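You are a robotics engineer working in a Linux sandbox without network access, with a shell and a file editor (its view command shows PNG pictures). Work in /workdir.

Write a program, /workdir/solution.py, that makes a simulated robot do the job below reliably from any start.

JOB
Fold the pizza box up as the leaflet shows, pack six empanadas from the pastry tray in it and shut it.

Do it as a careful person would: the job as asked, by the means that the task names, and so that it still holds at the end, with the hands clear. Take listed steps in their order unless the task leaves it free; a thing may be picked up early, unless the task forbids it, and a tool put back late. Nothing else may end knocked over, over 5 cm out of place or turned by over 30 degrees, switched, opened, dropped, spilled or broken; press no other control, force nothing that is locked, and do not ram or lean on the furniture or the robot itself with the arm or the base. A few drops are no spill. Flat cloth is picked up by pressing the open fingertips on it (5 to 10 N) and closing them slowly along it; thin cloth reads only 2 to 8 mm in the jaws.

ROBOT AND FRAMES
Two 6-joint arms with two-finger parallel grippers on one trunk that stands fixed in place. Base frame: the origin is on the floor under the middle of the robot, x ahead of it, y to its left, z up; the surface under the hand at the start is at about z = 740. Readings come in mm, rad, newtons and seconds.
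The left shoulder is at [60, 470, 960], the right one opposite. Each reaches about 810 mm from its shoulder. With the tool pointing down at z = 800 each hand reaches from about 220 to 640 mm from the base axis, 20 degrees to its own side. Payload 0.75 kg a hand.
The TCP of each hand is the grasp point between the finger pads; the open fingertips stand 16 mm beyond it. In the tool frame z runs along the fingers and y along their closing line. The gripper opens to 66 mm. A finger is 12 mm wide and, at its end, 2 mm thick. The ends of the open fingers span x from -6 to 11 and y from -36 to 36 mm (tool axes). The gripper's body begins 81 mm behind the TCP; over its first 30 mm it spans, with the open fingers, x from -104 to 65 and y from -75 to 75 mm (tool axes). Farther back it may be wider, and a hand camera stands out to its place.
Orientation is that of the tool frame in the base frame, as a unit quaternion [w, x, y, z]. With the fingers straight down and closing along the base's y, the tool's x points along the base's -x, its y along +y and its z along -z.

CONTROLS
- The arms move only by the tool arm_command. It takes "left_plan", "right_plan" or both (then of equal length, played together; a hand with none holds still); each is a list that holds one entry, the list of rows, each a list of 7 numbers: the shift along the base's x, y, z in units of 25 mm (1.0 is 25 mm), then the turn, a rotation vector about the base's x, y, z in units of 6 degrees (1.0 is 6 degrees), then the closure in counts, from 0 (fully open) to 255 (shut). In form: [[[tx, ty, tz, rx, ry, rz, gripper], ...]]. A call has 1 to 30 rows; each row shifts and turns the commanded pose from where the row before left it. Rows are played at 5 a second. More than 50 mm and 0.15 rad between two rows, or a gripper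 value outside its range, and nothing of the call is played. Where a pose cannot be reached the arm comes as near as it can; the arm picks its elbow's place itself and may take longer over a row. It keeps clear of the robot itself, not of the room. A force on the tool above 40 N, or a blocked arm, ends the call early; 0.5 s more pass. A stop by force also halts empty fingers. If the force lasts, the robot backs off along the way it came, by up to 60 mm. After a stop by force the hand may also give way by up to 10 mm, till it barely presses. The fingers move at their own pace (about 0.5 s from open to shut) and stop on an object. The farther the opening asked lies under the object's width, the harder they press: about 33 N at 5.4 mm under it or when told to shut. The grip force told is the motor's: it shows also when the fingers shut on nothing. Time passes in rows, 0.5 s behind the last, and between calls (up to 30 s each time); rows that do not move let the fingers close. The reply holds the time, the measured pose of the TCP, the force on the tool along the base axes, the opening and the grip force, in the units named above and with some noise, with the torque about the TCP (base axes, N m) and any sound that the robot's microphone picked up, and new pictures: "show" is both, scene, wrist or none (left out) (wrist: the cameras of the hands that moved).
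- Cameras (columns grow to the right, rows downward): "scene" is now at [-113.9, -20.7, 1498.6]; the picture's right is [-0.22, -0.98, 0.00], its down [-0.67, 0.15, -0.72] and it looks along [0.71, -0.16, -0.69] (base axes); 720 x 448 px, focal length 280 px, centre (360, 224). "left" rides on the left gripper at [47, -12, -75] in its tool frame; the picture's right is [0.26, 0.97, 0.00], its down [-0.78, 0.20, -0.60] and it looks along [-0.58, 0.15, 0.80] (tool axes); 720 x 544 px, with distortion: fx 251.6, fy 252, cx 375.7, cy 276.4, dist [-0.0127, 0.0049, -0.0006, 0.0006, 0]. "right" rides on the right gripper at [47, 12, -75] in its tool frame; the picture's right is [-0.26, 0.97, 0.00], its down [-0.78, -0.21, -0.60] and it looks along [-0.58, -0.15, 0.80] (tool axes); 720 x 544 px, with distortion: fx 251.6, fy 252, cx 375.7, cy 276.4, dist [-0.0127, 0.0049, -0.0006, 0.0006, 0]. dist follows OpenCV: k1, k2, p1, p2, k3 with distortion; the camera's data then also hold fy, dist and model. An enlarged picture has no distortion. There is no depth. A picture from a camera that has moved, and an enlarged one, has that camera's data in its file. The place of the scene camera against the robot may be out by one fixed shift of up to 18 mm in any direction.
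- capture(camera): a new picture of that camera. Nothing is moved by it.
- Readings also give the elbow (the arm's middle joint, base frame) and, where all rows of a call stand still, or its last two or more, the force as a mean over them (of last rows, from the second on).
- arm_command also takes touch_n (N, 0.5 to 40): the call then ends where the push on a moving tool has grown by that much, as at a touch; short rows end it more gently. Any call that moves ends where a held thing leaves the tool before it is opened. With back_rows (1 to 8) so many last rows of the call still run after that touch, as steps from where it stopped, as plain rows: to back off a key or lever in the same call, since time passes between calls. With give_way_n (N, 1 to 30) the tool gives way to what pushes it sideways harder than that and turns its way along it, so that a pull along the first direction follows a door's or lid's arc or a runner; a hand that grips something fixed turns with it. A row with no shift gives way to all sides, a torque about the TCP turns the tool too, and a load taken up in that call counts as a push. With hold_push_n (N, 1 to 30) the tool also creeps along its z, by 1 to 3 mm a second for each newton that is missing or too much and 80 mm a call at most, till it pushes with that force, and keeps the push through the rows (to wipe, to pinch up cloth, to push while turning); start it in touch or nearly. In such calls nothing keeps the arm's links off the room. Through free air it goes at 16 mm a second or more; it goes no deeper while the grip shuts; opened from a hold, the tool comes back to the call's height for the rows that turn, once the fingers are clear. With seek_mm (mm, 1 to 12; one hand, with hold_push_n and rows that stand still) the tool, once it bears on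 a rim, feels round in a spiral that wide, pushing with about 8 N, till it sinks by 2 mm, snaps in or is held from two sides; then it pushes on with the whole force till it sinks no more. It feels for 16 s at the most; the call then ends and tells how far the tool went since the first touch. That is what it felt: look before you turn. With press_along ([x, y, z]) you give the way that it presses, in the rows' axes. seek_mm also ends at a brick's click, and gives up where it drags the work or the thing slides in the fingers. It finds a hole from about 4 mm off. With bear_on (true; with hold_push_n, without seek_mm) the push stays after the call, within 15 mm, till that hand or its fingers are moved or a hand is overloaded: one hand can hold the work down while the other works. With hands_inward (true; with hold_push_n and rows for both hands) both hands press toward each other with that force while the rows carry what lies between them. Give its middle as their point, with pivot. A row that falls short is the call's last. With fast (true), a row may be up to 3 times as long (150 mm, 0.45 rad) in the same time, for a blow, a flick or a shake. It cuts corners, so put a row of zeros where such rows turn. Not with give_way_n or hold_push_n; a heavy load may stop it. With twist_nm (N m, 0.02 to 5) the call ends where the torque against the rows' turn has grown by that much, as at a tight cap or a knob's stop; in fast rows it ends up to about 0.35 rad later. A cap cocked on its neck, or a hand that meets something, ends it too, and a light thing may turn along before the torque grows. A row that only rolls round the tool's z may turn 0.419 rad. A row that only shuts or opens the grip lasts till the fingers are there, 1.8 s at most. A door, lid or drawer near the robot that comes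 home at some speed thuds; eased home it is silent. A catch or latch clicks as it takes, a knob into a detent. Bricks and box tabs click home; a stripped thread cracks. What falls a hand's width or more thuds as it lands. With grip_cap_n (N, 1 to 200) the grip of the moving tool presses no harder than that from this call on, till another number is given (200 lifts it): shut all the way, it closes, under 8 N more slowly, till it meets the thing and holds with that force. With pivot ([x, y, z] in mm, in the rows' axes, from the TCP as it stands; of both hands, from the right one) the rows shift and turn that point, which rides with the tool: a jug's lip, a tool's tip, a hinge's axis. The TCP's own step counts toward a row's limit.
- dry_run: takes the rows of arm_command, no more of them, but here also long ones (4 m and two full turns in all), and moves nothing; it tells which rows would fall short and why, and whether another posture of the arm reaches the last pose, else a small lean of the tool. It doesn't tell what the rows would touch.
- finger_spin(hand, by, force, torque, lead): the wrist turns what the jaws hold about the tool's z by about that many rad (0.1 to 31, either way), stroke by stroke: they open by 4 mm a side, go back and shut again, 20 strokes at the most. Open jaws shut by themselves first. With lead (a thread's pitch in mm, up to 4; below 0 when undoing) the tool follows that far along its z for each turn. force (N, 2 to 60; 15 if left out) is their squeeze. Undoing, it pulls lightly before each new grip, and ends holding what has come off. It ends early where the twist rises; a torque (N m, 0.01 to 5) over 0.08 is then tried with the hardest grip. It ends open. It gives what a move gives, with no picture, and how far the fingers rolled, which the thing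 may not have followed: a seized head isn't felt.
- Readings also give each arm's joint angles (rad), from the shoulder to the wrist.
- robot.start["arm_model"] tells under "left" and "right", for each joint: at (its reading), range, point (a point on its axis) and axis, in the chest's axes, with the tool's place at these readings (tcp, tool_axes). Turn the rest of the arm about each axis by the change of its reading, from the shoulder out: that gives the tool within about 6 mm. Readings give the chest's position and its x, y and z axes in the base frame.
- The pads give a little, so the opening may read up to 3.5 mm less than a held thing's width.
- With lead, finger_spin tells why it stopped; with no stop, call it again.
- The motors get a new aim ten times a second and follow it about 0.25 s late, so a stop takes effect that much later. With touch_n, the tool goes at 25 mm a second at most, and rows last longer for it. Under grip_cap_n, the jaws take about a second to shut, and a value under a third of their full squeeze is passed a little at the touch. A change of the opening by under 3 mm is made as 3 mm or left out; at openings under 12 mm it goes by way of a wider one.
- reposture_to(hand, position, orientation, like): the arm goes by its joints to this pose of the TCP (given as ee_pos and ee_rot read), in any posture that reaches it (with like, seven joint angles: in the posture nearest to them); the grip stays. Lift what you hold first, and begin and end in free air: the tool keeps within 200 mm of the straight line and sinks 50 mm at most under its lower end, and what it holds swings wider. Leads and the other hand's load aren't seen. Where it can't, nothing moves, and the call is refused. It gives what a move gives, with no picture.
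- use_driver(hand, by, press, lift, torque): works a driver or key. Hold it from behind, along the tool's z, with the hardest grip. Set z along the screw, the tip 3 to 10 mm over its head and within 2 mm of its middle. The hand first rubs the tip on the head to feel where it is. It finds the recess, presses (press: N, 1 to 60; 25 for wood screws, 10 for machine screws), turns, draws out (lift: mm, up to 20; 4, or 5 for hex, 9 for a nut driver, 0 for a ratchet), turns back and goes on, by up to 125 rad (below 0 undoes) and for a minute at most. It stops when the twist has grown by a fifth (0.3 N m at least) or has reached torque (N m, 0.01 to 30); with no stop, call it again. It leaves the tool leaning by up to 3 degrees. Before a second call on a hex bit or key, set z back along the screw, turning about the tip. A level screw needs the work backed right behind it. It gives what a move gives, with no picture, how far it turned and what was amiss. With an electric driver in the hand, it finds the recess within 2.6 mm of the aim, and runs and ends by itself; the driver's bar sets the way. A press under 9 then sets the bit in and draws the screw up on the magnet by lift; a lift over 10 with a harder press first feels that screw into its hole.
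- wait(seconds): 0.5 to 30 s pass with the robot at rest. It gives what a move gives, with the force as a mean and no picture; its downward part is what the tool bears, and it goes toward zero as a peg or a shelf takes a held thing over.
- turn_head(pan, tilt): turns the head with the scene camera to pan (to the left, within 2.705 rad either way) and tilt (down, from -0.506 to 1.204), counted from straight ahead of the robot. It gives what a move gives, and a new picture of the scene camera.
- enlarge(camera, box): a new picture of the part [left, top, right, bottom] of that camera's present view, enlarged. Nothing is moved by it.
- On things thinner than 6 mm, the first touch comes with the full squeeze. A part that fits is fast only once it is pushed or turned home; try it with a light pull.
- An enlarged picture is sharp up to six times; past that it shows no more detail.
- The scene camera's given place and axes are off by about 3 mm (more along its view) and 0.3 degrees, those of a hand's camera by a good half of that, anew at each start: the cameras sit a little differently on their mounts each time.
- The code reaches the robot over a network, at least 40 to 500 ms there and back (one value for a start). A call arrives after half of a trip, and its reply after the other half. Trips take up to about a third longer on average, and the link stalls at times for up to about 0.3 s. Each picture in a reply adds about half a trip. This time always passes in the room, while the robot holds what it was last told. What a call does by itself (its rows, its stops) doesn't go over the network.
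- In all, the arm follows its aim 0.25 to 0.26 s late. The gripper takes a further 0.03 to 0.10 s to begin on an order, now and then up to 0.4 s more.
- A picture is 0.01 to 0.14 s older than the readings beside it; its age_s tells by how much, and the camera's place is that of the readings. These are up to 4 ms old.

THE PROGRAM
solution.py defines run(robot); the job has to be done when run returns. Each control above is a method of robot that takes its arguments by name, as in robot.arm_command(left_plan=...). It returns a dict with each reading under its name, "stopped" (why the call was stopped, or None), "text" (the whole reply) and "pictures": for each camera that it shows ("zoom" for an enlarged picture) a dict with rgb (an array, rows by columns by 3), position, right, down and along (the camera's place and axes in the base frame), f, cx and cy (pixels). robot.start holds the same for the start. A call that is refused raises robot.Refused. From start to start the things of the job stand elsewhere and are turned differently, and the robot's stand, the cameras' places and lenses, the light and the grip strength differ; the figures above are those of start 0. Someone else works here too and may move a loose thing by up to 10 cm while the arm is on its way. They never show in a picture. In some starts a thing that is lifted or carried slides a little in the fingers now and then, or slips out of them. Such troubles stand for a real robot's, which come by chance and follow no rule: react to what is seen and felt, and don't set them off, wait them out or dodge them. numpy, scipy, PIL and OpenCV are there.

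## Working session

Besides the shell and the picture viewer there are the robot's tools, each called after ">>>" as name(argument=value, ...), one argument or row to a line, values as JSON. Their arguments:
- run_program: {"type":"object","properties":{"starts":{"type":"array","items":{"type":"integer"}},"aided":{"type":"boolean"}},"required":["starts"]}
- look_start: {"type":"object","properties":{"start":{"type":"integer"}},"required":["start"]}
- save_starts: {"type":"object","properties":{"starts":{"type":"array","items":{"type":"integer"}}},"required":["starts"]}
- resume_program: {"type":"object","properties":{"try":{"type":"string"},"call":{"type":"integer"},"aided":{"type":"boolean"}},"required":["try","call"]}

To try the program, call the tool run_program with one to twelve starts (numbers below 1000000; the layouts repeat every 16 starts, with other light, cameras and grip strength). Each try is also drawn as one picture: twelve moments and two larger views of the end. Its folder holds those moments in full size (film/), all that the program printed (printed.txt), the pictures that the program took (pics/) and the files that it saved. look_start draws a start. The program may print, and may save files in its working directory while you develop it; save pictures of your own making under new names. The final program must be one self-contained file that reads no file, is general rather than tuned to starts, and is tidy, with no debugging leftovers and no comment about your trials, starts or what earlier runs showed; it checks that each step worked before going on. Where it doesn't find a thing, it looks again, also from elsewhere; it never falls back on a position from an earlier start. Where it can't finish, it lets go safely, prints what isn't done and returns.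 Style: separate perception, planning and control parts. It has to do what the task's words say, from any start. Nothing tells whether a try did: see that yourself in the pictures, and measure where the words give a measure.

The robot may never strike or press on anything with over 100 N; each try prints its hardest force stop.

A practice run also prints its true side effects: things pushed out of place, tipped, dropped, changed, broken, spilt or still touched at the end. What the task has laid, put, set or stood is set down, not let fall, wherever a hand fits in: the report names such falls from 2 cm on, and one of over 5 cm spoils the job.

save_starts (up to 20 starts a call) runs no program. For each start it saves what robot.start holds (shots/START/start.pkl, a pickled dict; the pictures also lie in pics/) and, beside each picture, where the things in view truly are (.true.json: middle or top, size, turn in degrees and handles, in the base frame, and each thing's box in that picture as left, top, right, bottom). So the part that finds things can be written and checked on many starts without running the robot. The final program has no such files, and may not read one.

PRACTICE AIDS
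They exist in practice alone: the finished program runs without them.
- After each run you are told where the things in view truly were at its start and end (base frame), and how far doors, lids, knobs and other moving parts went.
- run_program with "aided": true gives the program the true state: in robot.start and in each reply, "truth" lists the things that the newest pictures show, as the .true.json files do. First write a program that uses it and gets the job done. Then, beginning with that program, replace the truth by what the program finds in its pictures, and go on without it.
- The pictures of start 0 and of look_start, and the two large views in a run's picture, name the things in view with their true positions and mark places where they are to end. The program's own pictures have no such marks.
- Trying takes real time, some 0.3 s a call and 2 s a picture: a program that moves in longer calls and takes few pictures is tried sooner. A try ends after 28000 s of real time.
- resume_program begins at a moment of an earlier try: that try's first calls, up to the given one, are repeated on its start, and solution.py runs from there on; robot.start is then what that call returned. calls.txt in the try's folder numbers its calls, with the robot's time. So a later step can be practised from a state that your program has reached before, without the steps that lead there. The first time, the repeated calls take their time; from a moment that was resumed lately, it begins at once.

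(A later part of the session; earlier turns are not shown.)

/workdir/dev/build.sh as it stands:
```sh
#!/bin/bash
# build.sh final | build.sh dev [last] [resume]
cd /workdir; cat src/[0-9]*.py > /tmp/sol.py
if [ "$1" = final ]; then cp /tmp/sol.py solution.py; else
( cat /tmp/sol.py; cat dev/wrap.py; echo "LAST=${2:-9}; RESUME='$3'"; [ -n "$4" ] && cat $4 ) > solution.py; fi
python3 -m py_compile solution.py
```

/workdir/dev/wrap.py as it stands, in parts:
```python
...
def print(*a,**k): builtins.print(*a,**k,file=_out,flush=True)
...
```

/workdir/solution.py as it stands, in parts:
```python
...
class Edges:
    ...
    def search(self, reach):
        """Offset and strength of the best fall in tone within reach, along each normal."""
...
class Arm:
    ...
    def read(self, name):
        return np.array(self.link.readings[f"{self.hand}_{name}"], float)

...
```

```bash
cd /workdir && cat src/60_plan.py
```

```text
# =============================================================================
# Planning
# =============================================================================

HOVER = 75.0
PARKED = {"left": Pose(np.array([270.0, 560, 990]), rz(-90) @ DOWN, OPEN),
          "right": Pose(np.array([280.0, -720, 1000]), DOWN, OPEN)}

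# Hand poses for learning what an arm's readings are out by: place in the box frame, and turns.
VIEWPOINTS = {
    "right": [((-60, -120, 240), 5, 5, 0), ((-30, -100, 115), 10, -10, 100),
              ((-80, -120, 110), 30, 20, 35), ((-30, 95, 120), 0, 30, 10),
              ((40, 60, 120), -30, -20, -35), ((20, -20, 130), 25, -20, -80),
              ((60, -190, 125), 15, 0, -85)],
    "left": [((-40, 250, 145), -20, 10, -40), ((-80, 170, 125), -25, 0, -50),
             ((-5, 295, 235), -55, -15, -100), ((10, 155, 140), -40, -15, -120),
             ((0, 230, 150), -50, 20, -125), ((-10, 225, 220), -15, -25, -200),
             ((-30, 265, 130), -15, -20, -180)]}


def viewpoints(hand, box):
    origin = np.array([np.clip(box["x"], 370, 440), box["y"], TABLE])
    return [Pose(origin + place, rx(a) @ ry(b) @ rz(c) @ DOWN, OPEN)
            for place, a, b, c in VIEWPOINTS[hand]]


def stands(room, tray):
    """Where the box should stand for each part of the work: in reach, clear of leaflet and tray."""
    edge = float(tray[:, 1].min())
    return {"far side": (min(420, room - 202), min(-340, edge - 245)),
            "near side": (min(445, room - 134), min(-340, edge - 245)),
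            "far ears": (min(410, room - 235), min(-370, edge - 245)),
            "wall top": (392, min(-305, edge - 245)),
            "front wall": (403, min(-262, edge - 212)),
            "both hands": (403, min(-262, edge - 188)),
            "lid": (min(425, room - 138), -335),
            "packing": (405, min(-215, edge - 138))}


def plan_drag(box, stand, reach, turn):
    """The spot of the card for a fingertip to drag next, and the box as it should then stand;
    None if it stands within reach of its place and is turned by less than turn."""
    away = norm(box.origin[:2] - stand)
    if abs(box["yaw"]) > turn and away < 60 + 10 * abs(box["yaw"]) and lid_slope(box) < 4:
        spot = np.clip(330 - box.at(0, -345, 0)[0], -98, 98), -345
        turned = box.changed({"yaw": box["yaw"] - np.clip(1.6 * box["yaw"], -16, 16)})
        x, y, _ = turned.origin + box.at(0, 60, 0) - turned.at(0, 60, 0)
        return spot, turned.changed({"x": x, "y": y})
    if away > reach:
        x, y = box.origin[:2] + (stand - box.origin[:2]) * (1.05 + 3 / away)
        return (0, -75), box.changed({"x": x, "y": y})
    return None


def drag_pose(box, spot, height, push=0):
    return tip_pose(box.at(*spot, CARD + height), ry(6) @ rz(90) @ DOWN, 0, -push * UP)


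class Hinge:
    """Hand poses in the upright plane across a crease: x runs inward from it, and z up."""

    def __init__(self, box, x, y, heading, finger, tilt=0):
        self.origin, self.axes = box.at(x, y, 0), box.axes @ rz(heading)
        self.tilted, self.finger = box.axes @ ry(tilt) @ rz(heading), finger

    def pose(self, x, z, roll, gap, force=(0, 0), asked=None, outer=False):
        """Has the inner (or outer) fingertip at x, z, with the hand leaning inward by roll."""
        axes = self.tilted @ ry(roll) @ rz(-90 * self.finger) @ DOWN
        return tip_pose(self.origin + self.axes @ [x, 0, z], axes, gap,
                        self.axes @ [force[0], 0, force[1]],
                        -self.finger if outer else self.finger, asked)

    def local(self, point):
        return ((point - self.origin) @ self.axes)[[0, 2]]


# A crease that is folded by strokes: where the hand works on it, the panel's length, which finger
# is the inner one, the angle to rest at, the angle to fold to, for how long it is held there,
# how far inside the crease the inner finger may stand, and how high the hand comes in.
Crease = namedtuple("Crease", "panel x y heading length finger goal aim hold inset hover",
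                    defaults=(HOVER,))
FAR_SIDE = Crease("far side", SIDE_X, 60, 180, SIDE, 1, 82, 145, 15, 42)
NEAR_SIDE = Crease("near side", -SIDE_X, 45, 0, SIDE, -1, 82, 145, 15, 42)
WALL_TOP = Crease("wall top", 0, TOP_Y, -90, TOP + INNER, -1, 63, 110, 15, 42)
FRONT_WALL = Crease("front wall", 35, WALL_Y, -90, WALL + 3.5, -1, 44, 91, 8, 42, 100)
FAR_WING = Crease("far wing", WING_X, -330, 180, WING, -1, 90, 158, 12, 46)
NEAR_WING = Crease("near wing", -WING_X, -330, 0, WING, 1, 90, 158, 12, 46)
LID_FLAP = Crease("flap", 0, FLAP_Y, 90, FLAP, 1, 52, 104, 8, 46)

# How hard a stroke presses the card down, squeezes the panel's edge, and pushes that inward.
# A panel that lies low takes more than one that stands, and the more the stiffer the card is.
Effort = namedtuple("Effort", "press squeeze lean")
EASY = Effort(21, 12, 0)
EFFORTS = (Effort(21, 10.5, 6), Effort(24, 11, 6), Effort(27, 12, 7), Effort(28, 13, 7),
           Effort(31, 14, 7))


class Stroke:
    """One finger holds the card down inside a crease and the other bears on the panel's edge;
    the hand then rolls about the first fingertip, which lifts the edge, and the jaws fold it over.
    """

    ROLL = 45

    def __init__(self, box, crease, aim, effort=EASY):
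        self.press, self.squeeze, self.lean = effort
        self.hinge = Hinge(box, crease.x, crease.y, crease.heading, crease.finger)
        self.length, self.aim, self.level = crease.length, aim, CARD + 1.5
        self.angle = float(np.clip(box[crease.panel], 0, 88))
        self.roll = -2.8 if self.angle < 20 else -1.0
        self.inset = min(crease.inset, 62 - self.span(0, self.angle, self.roll))
        slack = 4 if self.angle < 30 else 6
        self.gap, self.berth = min(OPEN, self.span(self.inset, self.angle, self.roll) + slack), 0
        if crease is FRONT_WALL:    # its bent top may overhang it; the hand comes down beyond that
            overhang = WALL * cos(self.angle) + (TOP + INNER) * cos(self.angle + box["wall top"])
            self.inset = min(self.inset, OPEN - overhang)
            self.berth = max(0, self.inset + overhang + 12 - OPEN)
        turn, shift = box.frame(PANELS[crease.panel].parent)
        self.height = crease.hover + (turn @ [crease.x, crease.y, 0] + shift)[2] - TABLE

    def span(self, inset, angle, roll):
        """The opening at which the outer finger meets the panel's edge."""
        return (inset * cos(roll) + self.length * cos(angle - roll)
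                + CARD / 2 * (sin(angle - roll) - sin(roll)))

    def lifted(self, roll):
        """The panel's angle after the hand has rolled this far with the edge stuck to the pad."""
        rise = self.length * sin(self.angle - self.roll) + self.inset * (sin(roll) - sin(self.roll))
        return roll + np.degrees(np.arcsin(min(rise / self.length, 0.985)))

    def above(self, height, roll=None, gap=None, push=0, aside=0):
        return self.hinge.pose(self.inset + aside, self.level + height,
                               self.roll if roll is None else roll,
                               self.gap if gap is None else gap, (0, -push))

    def hover(self):
        return self.above(self.height, 0, OPEN)

    def folding(self, angle, roll, squeeze):
        """Holds the panel at an angle, asking for an opening that is too small by squeeze."""
        if angle - roll <= 90:
            gap = self.span(self.inset, angle, roll)
            force = np.interp(roll, [28, 40], [self.lean, 0]), -self.press
            return self.hinge.pose(self.inset, self.level, roll, gap, force, max(0, gap - squeeze))
        lever = self.inset * sin(roll) / sin(angle - roll)
        gap = self.inset * cos(roll) + lever * cos(angle - roll) + 0.5
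        push = self.press * np.interp(angle, [135, 160], [1, 0.6])
        inner = self.hinge.pose(self.inset, self.level, roll, gap, (0, -push), max(0, gap - squeeze))
        outer = self.hinge.pose(0, 0, roll, gap, (0, 250 / lever * cos(angle)), outer=True)
        return inner._replace(wrench=inner.wrench + outer.wrench)

    def grip(self):
        """The poses that press the card down, bring the outer pad to the edge and lean on it."""
        pressed = self.above(0, push=self.press)
        gripped = self.folding(self.angle, self.roll, 9 if self.angle < 50 else 2)
        return pressed, gripped._replace(wrench=pressed.wrench), gripped

    def fold(self):
        """The poses of the fold, and the angle and roll at its end."""
        last = self.ROLL
        while last > 20 and self.lifted(last) > self.aim:
            last -= 1
        count = 24 if self.angle < 30 else 12
        rolls = np.linspace(self.roll, last, count + 1)[1:]
        angles = np.array([self.lifted(roll) for roll in rolls])
        if angles[-1] - last > 52:
            angles += (min(self.aim, last + 90) - angles[-1]) * np.linspace(0, 1, count) ** 3
        reserve = 3 + np.clip(self.inset, 6, 20) * cos(rolls)
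        reserve *= np.interp(angles - rolls, [40, 65], [1, 0])
        poses = [self.folding(*values) for values in zip(angles, rolls, 3 + reserve)]
        end = angles[-1]
        if last + 89 <= end < self.aim and self.inset > 28:
            poses += [self.folding(angle, last, 3) for angle in np.linspace(end, self.aim, 4)[1:]]
            end = self.aim
        return poses, end, last

    def release(self, end, last):
        roll = last - (20 if end < 100 else 35)
        angle = max(end - 25, 0) if end < 50 else 0.55 * end
        gap = min(OPEN, self.span(self.inset, angle, roll) + 10)
        self.lean = 0
        unfolding = [self.folding(last + 90, last, 2)] if end > last + 93 else []
        return [*unfolding, self.folding(angle, roll, 0),
                self.above(0, roll, gap, 0.6 * self.press), self.above(0, roll, gap),
                self.above(8, roll, gap), self.above(8, min(roll, 10), min(OPEN, gap + 8))]


# For each ear, the angle to turn it to and the angle to rest at. The back ears have to come fully
# square: standing out over the back wall, they would wedge it.
EARS = {"near front ear": (149, 76), "near back ear": (157, 86),
        "far back ear": (157, 86), "far front ear": (149, 76)}


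def ear_pose(box, ear, angle, gap, lift=0, push=0):
    """The fingers astride an ear that is turned in by this angle."""
    side, end = 1 if "far" in ear else -1, 1 if "front" in ear else -1
    axes = box.axes @ ry(side * (90 - box[PANELS[ear].parent])) @ rz(side * end * angle)
    tip = box.at(side * SIDE_X, end * EAR_Y, CARD / 2) + axes @ [0, 45 * end, 27 + lift]
    return tip_pose(tip, axes @ rz(-90 * side * end) @ DOWN, gap, -push * UP)


def front_hinge(box, along, finger=-1, tilt=0):
    return Hinge(box, along, WALL_Y, -90, finger, tilt)


def left_hinge(box):
    return front_hinge(box, -55, 1, -14)


def right_hinge(box):
    return front_hinge(box, 80, -1, 12)


def pinning_pose(box, height, push=0, back=0):
    """The shut left hand on the folded-over top of the upright front wall, to keep it up."""
    return left_hinge(box).pose(14.5 - back, WALL + 4 + height, -36, 0, (0.3 * push, -push))


def holding_pose(box, height, push=0):
    """The shut left hand on top of the front wall, to hold the box down."""
    return tip_pose(box.at(-30, WALL_Y - 7.5, WALL + 6 + height),
                    box.axes @ rx(-33) @ rz(-90) @ DOWN, 0, -push * UP)


def lid_slope(box):
    return box["back wall"] + box["lid"]


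def flap_pose(box, gap, back=0, rise=0):
    """The right hand astride the flap, with lid and back wall raised further by the angle rise."""
    turn, shift = box.changed({"back wall": box["back wall"] + rise}).frame("flap")
    return tip_pose(turn @ [0, FLAP_Y - 17 - back, CARD / 2] + shift, turn @ rx(90) @ DOWN, gap)


def fork_pose(box, wing, angle, back=0):
    """The right hand as a fork on the raised lid: one fingertip on the lid beside a wing's crease,
    and the other finger under the wing's end, which it holds at this angle."""
    side, slope, lever, depth = np.sign(PANELS[wing].hinge[0]), 38, 25, 19
    across = 3 + lever * cos(angle)
    below = 6 + (depth * sin(slope) + CARD + 4 - lever * sin(angle)) / cos(slope)
    y = -358.5 + (below - 6) * sin(slope) + depth * cos(slope)
    turn, shift = box.frame("lid")
    twist = np.degrees(np.arctan2(below, across))
    axes = turn @ rx(90 - slope) @ rz(-90 - side * twist) @ DOWN
    return tip_pose(turn @ [side * (WING_X - 3), y, CARD + 4] + shift - back * axes[:, 2], axes,
                    np.hypot(across, below), finger=-side)


def on_lid(wall, lid, reach):
    """The point (Y, z) of the lid that lies this far from its crease."""
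    return np.array([-WALL_Y, CARD / 2]) + WALL * swing(wall) + reach * swing(wall + lid)


def behind_pose(box, spot, lean=45, force=(0, 0)):
    """The shut right hand, coming from behind the box, with its tip at a point (Y, z)."""
    return tip_pose(box.at(0, *spot), box.axes @ rx(lean) @ rz(90) @ DOWN, 0, box.axes @ [0, *force])


def lid_pose(box, wall, lid, reach, push=0):
    """The right hand's tip on the outside of the lid."""
    outward = swing(wall + lid - 90)
    return behind_pose(box, on_lid(wall, lid, reach) + 2 * outward,
                       np.interp(wall + lid, [100, 150], [45, 30]), -push * outward)


def lid_entry(box):
    """Poses in free air, then poses in touch, that take the right hand's tip to the foot of the
    lid. The lid, which it first lifts if that is low, then leans on the back of the hand."""
    wall, lid, foot = box["back wall"], box["lid"], behind_pose(box, [-175, 38])
    y, z = on_lid(wall, lid, LID)
    if wall + lid > 58:
        return [behind_pose(box, [min(y, -160) - 60, height]) for height in (190, 38)], [foot]
    return ([behind_pose(box, spot)
             for spot in ([y - 60, z + 108], [y - 42, z + 8], [y + 15, max(z - 47, 12)])],
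            [lid_pose(box, 0.7 * slope, 0.3 * slope, 188)
             for slope in np.linspace(wall + lid - 6, 75, 9)]
            + [behind_pose(box, spot, 60) for spot in ([-140, 194], [-148, 90])] + [foot])


def bracing_pose(box, clear=0, push=0):
    """The shut left hand's tip against the front wall, so that the box cannot slide forward."""
    return tip_pose(box.at(0, WALL_Y + 4 + clear, 32 + 0.8 * clear), box.axes @ rx(-48) @ DOWN, 0,
                    box.axes @ [0, -push, 0])


AJAR = 68


def tuck_pose(box, flap, depth=28, clear=0, push=0):
    """The shut left hand's slanted side against the flap's edge, with the lid ajar."""
    y, z = on_lid(90, AJAR, LID) + FLAP * swing(90 + AJAR + flap)
    tip = box.at(-40, y + 3.5 + clear - depth * np.tan(np.radians(10)), z - depth)
    return tip_pose(tip, box.axes @ rx(-30) @ DOWN, 0, box.axes @ [0, -push, 0])


SLOTS = [(x, y) for y in (-60, -2, 56) for x in (52, -52)]
BODY = np.array(list(itertools.product((-104, 65), (-75, 75), (-81, -111))), float)
TIPS = np.array(list(itertools.product((-6, 11), (-31, 31), (TIP,))), float)
OVER_TRAY, OVER_OTHERS, OVER_WALL = 14.0, 44.0, 72.0

# A way of carrying: how far the hand may tilt and how askew it may grip, the widest opening at
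# which that grip counts as sound, how high the hand's body has to stay where it sets down, and how
# high it lifts. Tilted and askew grips hold less well, so they only serve to shift things on the tray.
Haul = namedtuple("Haul", "tilt skew widest clearance lift")
INTO_BOX, ON_TRAY = Haul(0, 0, 49, 60, OVER_OTHERS), Haul(18, 24, 54, 42, OVER_OTHERS)

# Ways of gripping an empanada, the later ones for where it has turned over or something is in the
# way: how far the fingers are open, how far above the grip pose they stop at the latest, and the
# narrowest opening at which the grip counts as sound.
Approach = namedtuple("Approach", "gap bottom narrowest")
APPROACHES = (Approach(OPEN, -12, 41.5), Approach(62, -12, 41.5), Approach(56, -12, 29),
              Approach(58, 4, 41.5), Approach(53, 7, 41.5))


def slot_place(box, slot):
    return Empanada(box.at(*slot, 0)[:2], box["yaw"], TABLE + CARD)


def overview_pose(box):
    """The right hand where its camera looks into the box, and the head's camera past it."""
    return Pose(np.array([np.clip(box["x"] - 40, 330, 420), min(box["y"], -200), 1010]), DOWN, OPEN)


def tray_view_pose(tray):
    """The left hand where its camera looks down on the tray."""
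    spot = np.clip(tray.mean(axis=0), [320, 120], [420, 400])
    return Pose(np.r_[spot, TABLE + 220], rz(-90) @ DOWN, OPEN)


def grip_pose(empanada, spin, lean, tilt):
    """The fingers astride an empanada, their tips just clear of what it lies on."""
    axes = rz(empanada.yaw + spin) @ ry(lean) @ rx(tilt) @ DOWN
    height = empanada.floor + 3.5 - 0.06 * abs(tilt) - (TIPS @ axes[2]).min()
    point = np.array([*empanada.centre, height])
    return Pose(point - np.array([*axes[:2, 2], 0]) * (height - empanada.floor - 12) / -axes[2, 2],
                axes, OPEN - abs(tilt) / 2)


def sighting_pose(pick):
    """Over a grip pose, and drawn back if that leans much, so that the hand's camera takes it in."""
    lean = pick.axes[1, 2]
    return shifted(pick, [0, 150 * (np.clip(lean, -0.35, 0.35) - lean), 75])


def allowed(arm, pose, height, room):
    """The joints for a pose if the arm has it to spare and the hand's body is clear, else None."""
    body = pose.point + BODY @ pose.axes.T
    if body[:, 2].min() < TABLE + height or (body[:, 0] > room + 0.45 * (body[:, 2] - TABLE)).any():
        return None
    joints = arm.model.solve(pose)
    if joints is None or joints[2] < 0.68 or joints[4] < 0.2 or abs(joints[[3, 5]]).max() > 2.8:
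        return None
    point, axes, _, _ = forward(arm.hand, joints)
    away, aside = np.degrees(np.arcsin([-axes[0, 2], abs(axes[1, 2])]))
    plate = np.interp(away, [-30, 0, 8, 24], [300, 255, 231, 215]) + aside * (0.4 if away > 0 else 0)
    return joints if point[0] + 8 * axes[0, 2] > plate else None


def plan_carry(arm, source, target, haul, room):
    """The easiest pair of grip poses, with its cost, for taking an empanada to a place; or None."""
    def grips(thing, skew, height):
        poses = (grip_pose(thing, spin + skew, lean, tilt) for spin in (0, 180))
        return [(pose, joints) for pose in poses
                if (joints := allowed(arm, pose, height, room)) is not None]

    best = None
    for effort, lean, tilt, skew in sorted(
            (abs(lean) + 5 * abs(tilt) + 1.5 * abs(skew), lean, tilt, skew)
            for lean in range(-36, 37, 4) for tilt in range(-haul.tilt, haul.tilt + 1, 6)
            for skew in range(-haul.skew, haul.skew + 1, 8)):
        if best and effort > best[0] - 10:
            break
        for pick, a in grips(source, skew, ON_TRAY.clearance):
            for place, b in grips(target, 0, haul.clearance):
                cost = effort + 5 * abs(a - b).sum() + 3 * (abs(a[5]) + abs(b[5]))
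                turn = np.degrees(max(norm(rotvec(pick.axes @ place.axes.T)), abs(a[5] - b[5])))
                if turn < 150 and (best is None or cost < best[0]):
                    best = cost, pick, place
    return best


def carry_path(box, pick, place, haul):
    """From over pick to over place, low down except where the way crosses a wall of the box."""
    spin, way = rotvec(place.axes @ pick.axes.T), place.point - pick.point
    high = OVER_WALL if haul is INTO_BOX else haul.lift
    poses = []
    for t in np.linspace(0, 1, int(norm(way) / 25) + 2):
        x, y, _ = box.local(pick.point + t * way)
        lift = np.interp(max(abs(x) - SIDE_X, y - WALL_Y), [-72, -58, 65, 95],
                         [haul.lift, high, high, haul.lift])
        poses.append(Pose(pick.point + t * way + lift * UP, rotation(t * spin) @ pick.axes, 0))
    return poses


def crowded(spot, size, others):
    """Whether an oblong of this size round a spot overlaps any of the other empanadas."""
    return any(cv2.rotatedRectangleIntersection((tuple(spot.centre), size, spot.yaw),
                                                (tuple(e.centre), (95, 47), e.yaw))[0]
               for e in others)


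def shifting(source, target, others):
    """How to shift an empanada on the tray: just clear of it where no other lies in the way."""
    way = [Empanada(source.centre + t * (target.centre - source.centre),
                    source.yaw + t * wrap(target.yaw - source.yaw, 180)) for t in np.linspace(0, 1, 12)]
    blocked = source.floor < target.floor or any(crowded(spot, (108, 66), others) for spot in way)
    return ON_TRAY if blocked else ON_TRAY._replace(lift=OVER_TRAY)


def free_spots(tray, others):
    """Places on the tray with room for an empanada and the fingers."""
    spots = []
    for side in (tray[1] - tray[0], tray[2] - tray[1]):
        yaw = float(np.degrees(np.arctan2(side[1], side[0])))
        axes = rz(yaw)[:2, :2]
        low, high = (tray @ axes).min(axis=0) + [60, 48], (tray @ axes).max(axis=0) - [60, 48]
        for spot in itertools.product(*np.linspace(low, high, 7).T):
            spots.append(Empanada(axes @ spot, yaw))
    return [spot for spot in spots if not crowded(spot, (108, 88), others)]


def plan_packing(left, right, strays, loose, targets, tray, room):
    """Yields carries (arm, empanada, place, haul), the best first: one astray in the box to a place
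    of its own; a loose one into the box; a loose one to a spot that the right hand reaches easily."""
    loose = sorted(loose, key=lambda e: norm(e.centre - shoulder("right")[:2]))
    waiting = []
    for empanada in strays + loose:
        others = [other for other in strays + loose if other is not empanada]
        target = next((place for place in targets if not crowded(place, (98, 56), others)), None)
        if target and plan_carry(right, empanada, target, INTO_BOX, room):
            yield right, empanada, target, INTO_BOX
        if target and not any(empanada is stray for stray in strays):
            waiting.append((empanada, others, target))
    for empanada, others, target in waiting:
        spots = [(plan[0], spot) for spot in free_spots(tray, others)
                 if (plan := plan_carry(right, spot, target, INTO_BOX, room))]
        ways = [(onward + plan[0], arm, spot)
                for onward, spot in sorted(spots, key=itemgetter(0))[:20] for arm in (left, right)
                if (plan := plan_carry(arm, empanada, spot, ON_TRAY, room))]
        if ways:
            _, arm, spot = min(ways, key=itemgetter(0))
            yield arm, empanada, spot, shifting(empanada, spot, others)
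```

```bash
cd /workdir && sed -n 1,330p src/70_job.py
```

```text
# =============================================================================
# Job
# =============================================================================

LOCKED = dict.fromkeys(("far side", "near side", "far front ear", "near front ear",
                        "front wall", "wall top", "inner wall"), 90.0)
HELD = 25.0         # the least opening of a hand with an empanada in it
RAISED = 13.0       # the least angle of the open lid at which a finger gets under it


def about(angle, reach, step=3.0):
    return angle + np.arange(-reach, reach + 0.1, step)


class Job:
    """The steps of the work. Each looks, acts, and looks again to see whether it is done."""

    def __init__(self, robot):
        self.link = Link(robot)
        self.left, self.right = self.link.arms
        self.camera = SceneCamera(self.link)
        self.box = self.tray = self.room = None
        self.packed, self.blocked = [], False

    def steps(self):
        return [("finding the box, the tray and the leaflet", self.survey),
                ("folding the side walls up", self.fold_sides),
                ("turning the ears in", self.fold_ears),
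                ("creasing the front wall's top", self.crease_top),
                ("folding the front wall up and over and locking its tabs", self.fold_front),
                ("folding the flap and raising the back wall", self.fold_lid),
                ("folding the wings in", self.fold_wings),
                ("packing six empanadas", self.pack),
                ("shutting the lid", self.shut)]

    # ---- looking ------------------------------------------------------------

    def look(self, arm=None, *folds, slack=5):
        """Brings the box model up to date; the hand's camera, if used, also corrects its arm.
        Tells whether the box was where it had been, and the arms did not have to clear the view."""
        if 2 < lid_slope(self.box) < 45 and not any("lid" in angles for angles in folds):
            folds = ({"back wall": about(self.box["back wall"], 3),
                      "lid": about(self.box["lid"], 9, 1.5)}, *folds)
        for attempt in range(3):
            if attempt:
                self.park()
                arm = None
            scene = self.camera.enlarge(np.vstack(self.box.outlines()), 45 + 60 * attempt)
            shot = arm and arm.shoot()
            wrist = arm and arm.model.camera(shot)
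            box, seen = track(self.box, scene, wrist, folds)
            moved = drift(self.box, box)
            if agreement(box, scene) > (0.33 if moved < slack else 0.45):
                if arm and agreement(box, seen) > 0.5 and norm(seen.position - wrist.position) < 8:
                    arm.learn([(shot, seen)])
                self.box = box
                return moved < slack + 6 and not attempt
        raise Failure("the box cannot be made out")

    def confirm(self, arm, *folds, slack=5):
        """A last look before a hand goes in; ends the attempt if things are not as they were."""
        if not self.look(arm, *folds, slack=slack):
            raise Blocked("the box is not where it was")

    def calibrate(self, arm):
        """Learns what an arm's readings are out by from its camera's views of the box."""
        shots = []
        for _ in range(2):
            for pose in viewpoints(arm.hand, self.box):
                if arm.model.solve(pose) is not None:
                    arm.travel(pose, hold=2)
                    shot = arm.shoot()
                    self.look()
                    shots.append((shot, self.box))
            for doubt in (6, 3, 1.5):
                views = [(shot, box, align(box, arm.model.camera(shot), doubt)) for shot, box in shots]
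                arm.model.samples = []
                arm.learn([(shot, seen) for shot, box, seen in views if agreement(box, seen) > 0.6])
            if len(arm.model.samples) >= 5:
                arm.cast += colour_cast(self.box, [seen for _, _, seen in views])
                return
        raise Failure(f"the {arm.hand} hand's camera does not make out the box")

    def look_at_tray(self):
        for attempt in range(3):
            if attempt:
                self.park()
            tray = find_tray(self.camera.enlarge(TRAY_SIDE, 100 * attempt), self.box)
            if tray is not None:
                self.tray = tray
                return
        raise Failure("the tray with the empanadas cannot be made out")

    def survey(self):
        self.park()
        for pan, tilt in ((-0.2, 0.85), (-0.45, 0.95), (0.05, 0.75)):
            view = self.camera.turn(pan, tilt)
            self.box = self.camera.calibrate(slide(Box(420.0, -300.0, 0.0), view, 300, 180)[0])
            if agreement(self.box, self.camera.show(self.box)) > 0.6:
                break
            self.camera.error[:] = 0
        else:
            raise Failure("the flat box cannot be made out")
        self.calibrate(self.right)
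        shift = np.r_[-self.right.model.base[:2], 0]
        self.right.model.shift(shift)
        self.camera.error[:3] += shift
        self.park()
        self.look()
        self.camera.cast += colour_cast(self.box, [self.camera.show(self.box)])
        self.room = find_room(self.camera.enlarge(FAR_SIDE_OF_TABLE, 0), self.box)
        self.look_at_tray()

    # ---- moving about -------------------------------------------------------

    def park(self, *arms):
        for arm in arms or (self.right, self.left):
            if norm(arm.goal.point - PARKED[arm.hand].point) > 40:
                self.let_go(arm)
                arm.rise(130)
                arm.travel(PARKED[arm.hand])

    def let_go(self, *arms):
        """Opens hands that are down at the work a little, draws them back and lifts them clear."""
        for arm in arms or (self.right, self.left):
            with suppress(Failure, self.link.robot.Refused):
                if arm.goal.point[2] < TABLE + 80:
                    loose = shifted(arm.goal, 3 * UP, min(OPEN, arm.gap + 14))
                    arm.push(loose, hold=3)
                    arm.push(shifted(loose, -60 * loose.axes[:, 2]))
            with suppress(Failure, self.link.robot.Refused):
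                if arm.goal.point[2] < TABLE + 129:
                    arm.rise(130)

    def insist(self, attempt, tries, trouble):
        """Repeats an attempt till it tells that its aim is reached; backs off where it is blocked."""
        for count in range(tries):
            try:
                done, self.blocked = attempt(count), False
            except Blocked:
                done, self.blocked = False, True
                self.let_go()
                with suppress(Failure):
                    self.look()
            if done:
                return
        raise Failure(trouble)

    def way_to(self, stand, reach, turn):
        return plan_drag(self.box, stands(self.room, self.tray)[stand], reach, turn)

    def misplaced(self, stand, reach, turn):
        """Whether the box has strayed too far; less will do where a hand has just been blocked."""
        return self.way_to(stand, *((10, 4) if self.blocked else (reach, turn))) is not None

    def place(self, stand, reach=9, turn=3.0):
        """Drags the box with a fingertip till it stands square at its place for some work."""
        arm = self.right

        def drag(count):
            ease = 1 + max(0, count - 3) / 5
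            way = self.way_to(stand, reach * ease, turn * ease)
            if way is None:
                return True
            box, (spot, goal) = self.box, way
            arm.travel(drag_pose(box, spot, 70 + 4 * lid_slope(box)))
            if self.look():
                arm.move(drag_pose(box, spot, 12))
                arm.push(drag_pose(box, spot, 1), drag_pose(box, spot, 0, 7), step=5, hold=0)
                level = arm.fingertip()[2] - TABLE - CARD
                arm.push(drag_pose(box, spot, level, 10), drag_pose(goal, spot, level, 10),
                         drag_pose(goal, spot, level), drag_pose(goal, spot, 70), step=10)
                self.box = box.changed({name: (box[name] + goal[name]) / 2 for name in PLACE})
                self.look()
            return False

        self.insist(drag, 14, "the box cannot be dragged into place")

    # ---- folding ------------------------------------------------------------

    def fold_over(self, stroke):
        """Sets the inner fingertip on the card, feeling for its level, and folds the panel over.
        Gives the panel's angle and the hand's roll at the end, and whether the hand got there."""
        arm, finger = self.right, stroke.hinge.finger
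        arm.travel(stroke.above(stroke.height, aside=-stroke.berth))
        arm.move(stroke.above(15, aside=-stroke.berth), stroke.above(14))
        arm.push(stroke.above(3), stroke.above(-0.5), stroke.above(-0.5, push=9), step=4)
        x, stroke.level = stroke.hinge.local(arm.fingertip(finger))
        stroke.inset = min(stroke.inset + 1, x)
        going = arm.attempt(*stroke.grip(), hold=3, grip_cap_n=stroke.squeeze)
        x, _ = stroke.hinge.local(arm.fingertip(finger))
        stroke.inset = min(stroke.inset, x + 1)
        poses, end, roll = stroke.fold()
        return end, roll, going and arm.attempt(*poses)

    def stroke(self, crease, aim, effort):
        """Makes one stroke. Tells whether that was meant to fold the panel all the way to aim."""
        arm, stroke = self.right, Stroke(self.box, crease, aim, effort)
        end, roll, through = self.fold_over(stroke)
        if through:
            self.link.wait(crease.hold if end >= aim - 1 else 1.5)
            with suppress(Blocked):
                arm.push(*stroke.release(end, roll), hold=0)
        arm.move(stroke.hover(), hold=2, grip_cap_n=200)
        return end >= aim - 1

    def fold(self, crease, stand):
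        """Strokes a panel up till it rests at its goal."""
        aim, complete, last, stalls = crease.aim, False, -np.inf, 0

        def attempt(count):
            nonlocal aim, complete, last, stalls
            if count % 8 == 7:
                self.park()
                self.look_at_tray()
                self.place(stand)
            self.right.travel(Stroke(self.box, crease, aim).hover(), hold=2)
            self.look(self.right, {crease.panel: np.arange(-3, 126, 3.0)})
            angle = self.box[crease.panel]
            if angle >= crease.goal:
                return True
            if self.misplaced(stand, 26, 7):
                self.place(stand)
                return False
            if complete and angle > crease.goal - 10:
                aim = min(aim + 6, 168)
            last, stalls = angle, stalls + int(angle < last + 8)
            complete = self.stroke(crease, aim, EFFORTS[stalls % len(EFFORTS)] if angle < 30 else EASY)
            return False

        self.place(stand)
        self.insist(attempt, 48, f"the {crease.panel} does not stay folded")

    def fold_sides(self):
        self.fold(FAR_SIDE, "far side")
        self.fold(NEAR_SIDE, "near side")

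    def turn_ear(self, ear, count):
        arm, side, (aim, goal) = self.right, PANELS[ear].parent, EARS[ear]
        stand, turn = ("far ears", 13) if "far" in ear else ("near side", 8)
        if self.misplaced(stand, 24, turn):
            self.place(stand)
        arm.travel(ear_pose(self.box, ear, self.box[ear], 26, 53), hold=2)
        self.confirm(arm, {side: about(self.box[side], 12)}, {ear: about(self.box[ear], 24)})
        box, angle = self.box, self.box[ear]
        aim, goal = min(aim + 4 * count, 166), goal - max(0, count - 2)
        if angle >= goal:
            return True
        arm.move(ear_pose(box, ear, angle, 26, 38))
        arm.move(ear_pose(box, ear, angle, 26))
        arm.push(ear_pose(box, ear, angle, 0), hold=3, grip_cap_n=15)
        arm.push(*(ear_pose(box, ear, a, 0, push=4) for a in np.linspace(angle, aim, 16)), turn=8)
        self.link.wait(5 + 5 * count)
        arm.push(*(ear_pose(box, ear, a, 0) for a in np.linspace(aim, 0.6 * aim, 6)),
                 ear_pose(box, ear, 0.6 * aim, 22), turn=8, grip_cap_n=200)
        arm.move(ear_pose(box, ear, 0.6 * aim, 22, 53), hold=2)
        self.look(arm, {ear: np.arange(-30, 121, 3.0)}, {side: about(box[side], 12)})
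        return self.box[ear] >= goal

    def fold_ears(self):
        for ear in EARS:
            self.insist(partial(self.turn_ear, ear), 6, f"the {ear} does not stay in")

    def raise_front(self):
        """The right hand folds the front wall upright and holds it till the left has it pinned."""
        left, right = self.left, self.right
        right.travel(Stroke(self.box, FRONT_WALL, FRONT_WALL.aim).hover())
        left.travel(pinning_pose(self.box, 80, back=130))
        self.confirm(right)
        stroke = Stroke(self.box, FRONT_WALL, FRONT_WALL.aim, EASY._replace(squeeze=18))
        end, roll, through = self.fold_over(stroke)
        if not (through and right.attempt(*(stroke.folding(end, more, 3)
                                            for more in np.linspace(roll, stroke.ROLL, 8)))):
            raise Blocked("the front wall has slipped")
        self.box = self.box.changed({"front wall": 90.0, "wall top": min(self.box["wall top"], 95)})
        left.move(pinning_pose(self.box, 45), hold=2)
        self.confirm(left, {"wall top": about(self.box["wall top"], 15)})
        box = self.box
        left.move(pinning_pose(box, 16))
        left.push(pinning_pose(box, 3), pinning_pose(box, 0, 22), step=4, hold=2)
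        right.push(stroke.above(0, stroke.ROLL, right.gap + 4, 12),
                   stroke.above(0, stroke.ROLL, right.gap + 4),
                   stroke.above(1, stroke.ROLL, OPEN, aside=3), hold=2, grip_cap_n=200)
        right.push(*(stroke.above(height, stroke.ROLL, OPEN, aside=aside)
                     for aside, height in ((9, 6), (23, 17), (62, 42))), hold=0)
        if left.fingertip()[2] < TABLE + WALL - 15:
            self.let_go(left)
            raise Blocked("the front wall has sprung back")
        right.move(right_hinge(box).pose(41, 85, 0, 56))

    def push_inner_wall(self):
        """The right hand takes over from the left, and squeezes the inner wall to the front wall."""
        left, right = self.left, self.right
        hinge = right_hinge(self.box)
        right.move(hinge.pose(41, 56, 0, 56))
        right.push(*(hinge.pose(x, z, 0, gap, (0, -push)) for x, z, gap, push in (
            (41, 42, 56, 4), (40, 36, 50, 10), (38, 30, 42, 12), (35, 26, 37, 11))), step=6, hold=2)
        left.push(pinning_pose(self.box, 0), pinning_pose(self.box, 25, back=15),
                  pinning_pose(self.box, 90, back=130))
        hinge = front_hinge(self.box, 80)
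        for x, z, gap, push in ((33, 22, 36, 7), (30, 15, 32, 9), (26, 11, 28, 11), (23, 9, 25, 11)):
            right.push(hinge.pose(x, z, 0, gap, (0, -push), gap - 3), step=6, turn=3, hold=2)
        right.push(hinge.pose(22, 9, 0, 23, (0, -10), 0), hold=4)
        self.seat_tabs(hinge)

    def seat_tabs(self, hinge):
        """Rocks the hand that pinches front wall and inner wall till they come together. It then
        bears down and eases the pinch, so that the tabs creep back till they drop into their slots.
        """
        arm = self.right
        for roll in (-8, -16, -8, 0) * 4:
            gap = arm.gap
            if gap < 13:
                break
            arm.push(hinge.pose(gap * cos(roll) - 1.5, 8 - gap * sin(roll), roll, gap, (0, -6), 0),
                     hold=4)
        x, z = hinge.local(arm.fingertip(hinge.finger))
        for squeeze in (200, 24, 18, 14, 10, 7, 4):
            arm.push(hinge.pose(x, z, 0, 8, (0, -14), 0), hold=2, grip_cap_n=squeeze)
        arm.push(shifted(arm.goal, 0, 30), hold=2, grip_cap_n=200)
        arm.rise(HOVER + TIP)

    def lock_tabs(self, along):
        """Pinches the inner wall upright over its slots and presses it down till both tabs click."""
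        arm = self.right
        self.box = self.box.changed(LOCKED)
        arm.travel(front_hinge(self.box, along).pose(20, HOVER, 0, 30), hold=2)
        self.look(arm)
        hinge = front_hinge(self.box, along)
        for height in (HOVER, 26, 14):
```

```bash
cd /workdir && sed -n 331,700p src/70_job.py
```

```text
            arm.move(hinge.pose(20, height, 0, 30))
        arm.push(hinge.pose(8, 14, 0, 8, asked=0), hold=6)
        self.seat_tabs(hinge)
        self.look(arm)
        hinge = front_hinge(self.box, along)
        arm.move(hinge.pose(4, 70, 0, 0), hold=2)
        arm.move(hinge.pose(4, 60, 0, 0))
        for push in (6, 13, 20):
            if self.link.clicks < 2:
                arm.push(hinge.pose(4, 53, 0, 0, (0, -push)), hold=4)
        arm.push(hinge.pose(4, 53, 0, 0), hinge.pose(4, 90, 0, 0))

    def crease_top(self):
        self.look_at_tray()
        self.fold(WALL_TOP, "wall top")
        self.place("both hands")
        self.park(self.right)
        self.calibrate(self.left)

    def front_is_up(self):
        self.box = self.box.changed(LOCKED)
        self.look(None, {"front wall": np.arange(36, 91, 6.0), "wall top": np.arange(56, 137, 8.0),
                         "inner wall": (0,)}, {"far side": (80, 83, 86)}, {"near side": (80, 83, 86)})
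        up = self.box["front wall"] > 70
        self.box = self.box.changed(LOCKED if up else {
            "wall top": self.box["wall top"] + self.box["inner wall"], "inner wall": 0})
        return up

    def fold_front(self):
        def attempt(count):
            if count:
                self.park()
            if not (count and self.front_is_up()):
                self.link.clicks = 0
                self.fold(FRONT_WALL, "front wall")
                self.place("both hands", 14, 5)
                self.raise_front()
                if self.front_is_up():
                    self.push_inner_wall()
                return False
            self.lock_tabs((-60, 0, 60)[count % 3])
            return self.link.clicks >= 2

        self.insist(attempt, 9, "the front wall's tabs do not click home")
        self.look()

    def hold_box(self):
        """The left hand presses the box down where it is to be packed, unless it does already."""
        left = self.left
        if left.goal.wrench.any():
            return
        self.place("packing")
        self.right.travel(flap_pose(self.box, 26, 90))
        left.travel(holding_pose(self.box, 70), hold=2)
        self.confirm(left)
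        left.move(holding_pose(self.box, 12))
        left.push(holding_pose(self.box, 0), holding_pose(self.box, 0, 16), step=4)

    def lift_lid(self, top):
        """Takes the lid by its flap and lifts it so far that the back wall's crease takes a set."""
        arm = self.right
        arm.travel(flap_pose(self.box, 26, 90), hold=2)
        self.confirm(arm, {"flap": about(self.box["flap"], 12)})
        box, slope = self.box, lid_slope(self.box)
        arm.move(flap_pose(box, 26, 32))
        arm.move(flap_pose(box, 26))
        arm.push(flap_pose(box, 0), hold=5, grip_cap_n=10)
        if arm.gap < 1:
            raise Blocked("the flap is not in the grip")
        arm.push(*(flap_pose(box, 0, 0, a - slope) for a in np.linspace(slope, top, 14)), step=12)
        self.link.wait(8)
        arm.push(*(flap_pose(box, 0, 0, a - slope) for a in np.linspace(top, 20, 8)))
        arm.push(flap_pose(box, 26, 0, 19 - slope), hold=2, grip_cap_n=200)
        arm.move(flap_pose(box, 26, 70, 19 - slope))
        self.box = box.changed({"back wall": 10.0, "lid": 10.0})
        self.look(None, {"back wall": np.arange(0, 25, 4.0), "lid": np.arange(-3, 28, 1.5)})

    def fork_wing(self, wing):
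        """Gets a finger under a wing of the raised lid and gives the wing its first bend."""
        arm = self.right
        arm.travel(fork_pose(self.box, wing, -25, 125))
        arm.move(fork_pose(self.box, wing, -25, 70), hold=2)
        self.confirm(arm)
        box = self.box
        for back in (36, 0):
            arm.move(fork_pose(box, wing, -25, back))
        arm.push(*(fork_pose(box, wing, angle) for angle in range(-15, 56, 5)), grip_cap_n=20)
        self.link.wait(8)
        arm.push(*(fork_pose(box, wing, angle) for angle in range(45, -16, -10)), grip_cap_n=200)
        arm.move(fork_pose(box, wing, -15, 125), hold=2)
        self.look(arm, {wing: np.arange(-6, 60, 3.0)}, {"flap": about(box["flap"], 15)})

    def raise_back(self):
        """Raises back wall and lid till they stand clear of the table, with the wings started."""
        def attempt(count):
            flat = [wing for wing in ("far wing", "near wing") if self.box[wing] < 11]
            if lid_slope(self.box) >= RAISED and not flat:
                return True
            self.hold_box()
            if lid_slope(self.box) < RAISED:
                self.lift_lid(min(62 + 5 * count, 85))
            else:
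                self.fork_wing(flat[0])
            return False

        self.insist(attempt, 12, "back wall and wings do not stay raised")
        self.park(self.left)

    def fold_lid(self):
        self.look_at_tray()
        self.fold(LID_FLAP, "packing")
        self.raise_back()

    def fold_wings(self):
        self.fold(FAR_WING, "lid")
        self.fold(NEAR_WING, "lid")
        self.look_at_tray()
        self.place("packing")
        self.raise_back()

    # ---- packing ------------------------------------------------------------

    def grip(self, arm):
        """Shuts the fingers too gently to dent pastry. Gives the opening at which they come to rest."""
        shut = shifted(arm.goal, 0, 0)
        arm.push(shut, hold=9, grip_cap_n=4)
        for _ in range(4):
            gap = arm.gap
            arm.push(shut, grip_cap_n=4)
            if abs(arm.gap - gap) < 0.5:
                break
        arm.push(shut, hold=4, grip_cap_n=6)
        return arm.gap

    def bring(self, arm, way, place):
        """Tells whether the empanada in the hand has come the way and rests at the place."""
        with suppress(Blocked):
            arm.move(*way, step=32, turn=8)
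            return arm.gap > HELD and arm.lower(shifted(place, 0, 0), 15, -12) < 16 and arm.gap > HELD
        return False

    def carry(self, arm, empanada, target, haul, approach):
        """Takes an empanada to a place, after a closer look at it. Tells whether it got there."""
        _, pick, place = plan_carry(arm, empanada, target, haul, self.room)
        arm.travel(sighting_pose(pick), hold=2)
        found = [e._replace(floor=empanada.floor)
                 for e in find_empanadas(arm.view(), empanada.centre, 120)
                 if norm(e.centre - empanada.centre) < 35]
        plan = found and plan_carry(arm, found[0], target, haul, self.room)
        if not plan:
            return False
        pick, place = shifted(plan[1], 0, min(approach.gap, plan[1].gap)), plan[2]
        way = carry_path(self.box, pick, place, haul)
        arm.travel(shifted(pick, 75 * UP))
        arrived = False
        top = 39 if empanada.floor > TABLE + CARD else 57
        if (arm.lower(pick, top, approach.bottom) < 13
                and approach.narrowest < self.grip(arm) < haul.widest):
            arrived = self.bring(arm, way, place)
            if not arrived and arm.gap > HELD:
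                reached = np.argmin([norm(pose.point - arm.goal.point) for pose in way])
                self.bring(arm, way[reached::-1], pick)
        arm.push(shifted(arm.goal, 0, np.clip(arm.gap + 6, 56, OPEN)), hold=2, grip_cap_n=200)
        arm.rise(105)
        return arrived

    def look_for_empanadas(self):
        """Checks those that have been packed. Gives those astray in the box, and those outside it."""
        self.park(self.left)
        self.right.travel(overview_pose(self.box), hold=2)
        self.look()
        self.right.travel(overview_pose(self.box))
        box, close, wide = self.box, self.right.view(), self.camera.enlarge(TRAY_SIDE, 40)
        self.packed = [slot for slot in self.packed if covered(close, slot_place(box, slot)) > 0.6]
        strays = [e for e in find_boxed(close, box)
                  if all(norm(e.centre - slot_place(box, slot).centre) > 25 for slot in self.packed)]
        tray = find_tray(wide, box)
        self.tray = self.tray if tray is None else tray
        loose = find_loose(wide, box, self.tray) or find_loose(close, box, self.tray)
        missing = max(0, len(SLOTS) - len(self.packed) - len(strays))
        if missing and not loose:
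            self.left.travel(tray_view_pose(self.tray), hold=2)
            loose = find_loose(self.left.view(), box, self.tray)
            self.park(self.left)
        return strays, loose[:missing]

    def pack(self):
        misses = 0

        def attempt(_):
            nonlocal misses
            strays, loose = self.look_for_empanadas()
            enough = len(self.packed) + len(strays) >= len(SLOTS)
            turn, style = divmod(misses, len(APPROACHES))
            if enough and (turn or not strays):
                return True
            free = {slot: slot_place(self.box, slot) for slot in SLOTS if slot not in self.packed}
            carries = plan_packing(self.left, self.right, strays, loose, free.values(),
                                   self.tray, self.room)
            misses += 1
            for arm, empanada, target, haul in list(itertools.islice(carries, turn + 1))[-1:]:
                if self.carry(arm, empanada, target, haul, APPROACHES[style]):
                    self.packed += [slot for slot, place in free.items() if place is target]
                    misses = 0
            return False

        self.insist(attempt, 60, "not all six empanadas are in the box")

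    # ---- shutting -----------------------------------------------------------

    def brace(self):
        self.left.travel(bracing_pose(self.box, 70))
        self.left.move(bracing_pose(self.box, 16))
        self.left.push(bracing_pose(self.box), step=6)

    def bring_lid_over(self):
        """The right hand pushes on the lid close to its crease, so that the back wall is what gives,
        till that stands upright. Its tip then slides outward and swings the lid over till it is ajar.
        """
        left, right, box = self.left, self.right, self.box
        self.brace()
        (first, *free), touching = lid_entry(box)
        right.travel(first)
        for pose in free:
            right.move(pose)
        right.push(*touching, step=15)
        right.push(*(lid_pose(box, *values) for values in (
            (18, 60, 22, 3), (32, 60, 22, 5), (46, 60, 22, 5), (70, 50, 30, 6))), step=5)
        right.push(lid_pose(box, 90, 42, 36, 8), step=5)
        left.push(bracing_pose(box, push=5))
        self.link.wait(20)
        right.push(lid_pose(box, 90, 53, 50, 6), lid_pose(box, 90, AJAR - 5, 72, 3),
                   lid_pose(box, 90, AJAR - 2.5, 95, 2), step=5)
        self.box = box.changed({"back wall": 90.0, "lid": float(AJAR)})

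    def tuck_and_press(self):
        """The left hand guides the flap inside the front wall while the right presses the lid home."""
        left, right = self.left, self.right
        left.move(bracing_pose(self.box, 70))
        left.travel(tuck_pose(self.box, self.box["flap"], -20, 45), hold=2)
        self.confirm(left, {"back wall": np.arange(20, 91, 5.0), "lid": np.arange(50, 125, 2.0)},
                     {"flap": about(self.box["flap"], 15)}, slack=20)
        box, flap = self.box, self.box["flap"]
        if box["back wall"] < 72:
            raise Blocked("the back wall is not upright")
        for clear in (25, 8, 2):
            left.move(tuck_pose(box, flap, clear=clear))
        for angle in (70, 80, 90, 100):
            if angle > flap:
                left.push(tuck_pose(box, angle, push=min(5, (angle - 50) / 6)), step=4)
        for lid, push in ((72, 3), (76, 5), (80, 6), (83, 6)):
            right.push(lid_pose(box, 90, lid, 92, push), step=4)
        left.move(shifted(left.goal, box.axes @ [0, 12, 4]), shifted(left.goal, box.axes @ [0, 70, 40]))
        self.brace()
        right.push(lid_pose(box, 90, 90, 95, 5), lid_pose(box, 90, 90, 150, 6), step=6, hold=3)
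        right.push(lid_pose(box, 90, 90, 150), lid_pose(box, 90, 80, 150), lid_pose(box, 90, 50, 150))

    def look_at_lid(self):
        """Tells whether the lid, left alone, hides the empanadas and lies level."""
        self.park()
        self.link.wait(5)
        scene = self.camera.show(self.box)
        hidden = np.mean([covered(scene, slot_place(self.box, slot)) for slot in SLOTS]) < 0.5
        self.box = self.box.changed(dict(zip(("back wall", "lid"), (90, 90) if hidden else (30, 50))))
        self.look(None, {"back wall": np.arange(14, 95, 4.0), "lid": np.arange(-4, 97, 2.0)})
        return hidden and self.box["back wall"] > 78 and lid_slope(self.box) > 174

    def shut(self):
        def attempt(_):
            with suppress(Blocked):
                self.bring_lid_over()
                self.tuck_and_press()
            self.let_go()
            return self.look_at_lid()

        self.insist(attempt, 4, "the lid does not stay shut")


def run(robot):
    job = Job(robot)
    steps = job.steps()
    for index, (_, step) in enumerate(steps):
        try:
            step()
        except (Failure, robot.Refused) as trouble:
            job.let_go()
            print(f"Stopped, as {trouble}. Not done:", "; ".join(name for name, _ in steps[index:]))
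            return
    print("The box is folded, holds six empanadas and is shut.")
```

```bash
cd /workdir && bash dev/build.sh final && python3 - <<'E'
import ast,re,collections
s=open('solution.py').read()
t=ast.parse(s)
words=collections.Counter(re.findall(r'[A-Za-z_]\w*',s))
for n in ast.walk(t):
    if isinstance(n,(ast.FunctionDef,ast.ClassDef)) and words[n.name]<2: print('unused',n.name)
    if isinstance(n,ast.Name) and isinstance(n.ctx,ast.Store) and words[n.id]<2: print('unused var',n.id)
    if isinstance(n,ast.alias) and words[(n.asname or n.name)]<2: print('unused import',n.name)
print([w for w in ('open','truth','pickle','load','save') if re.search(r'\b'+w+r'\(',s)])
E
md5sum solution.py
```

```text
unused __getitem__
[]
5e2abc0ce3793164bec69c1c63889dd8  solution.py
```

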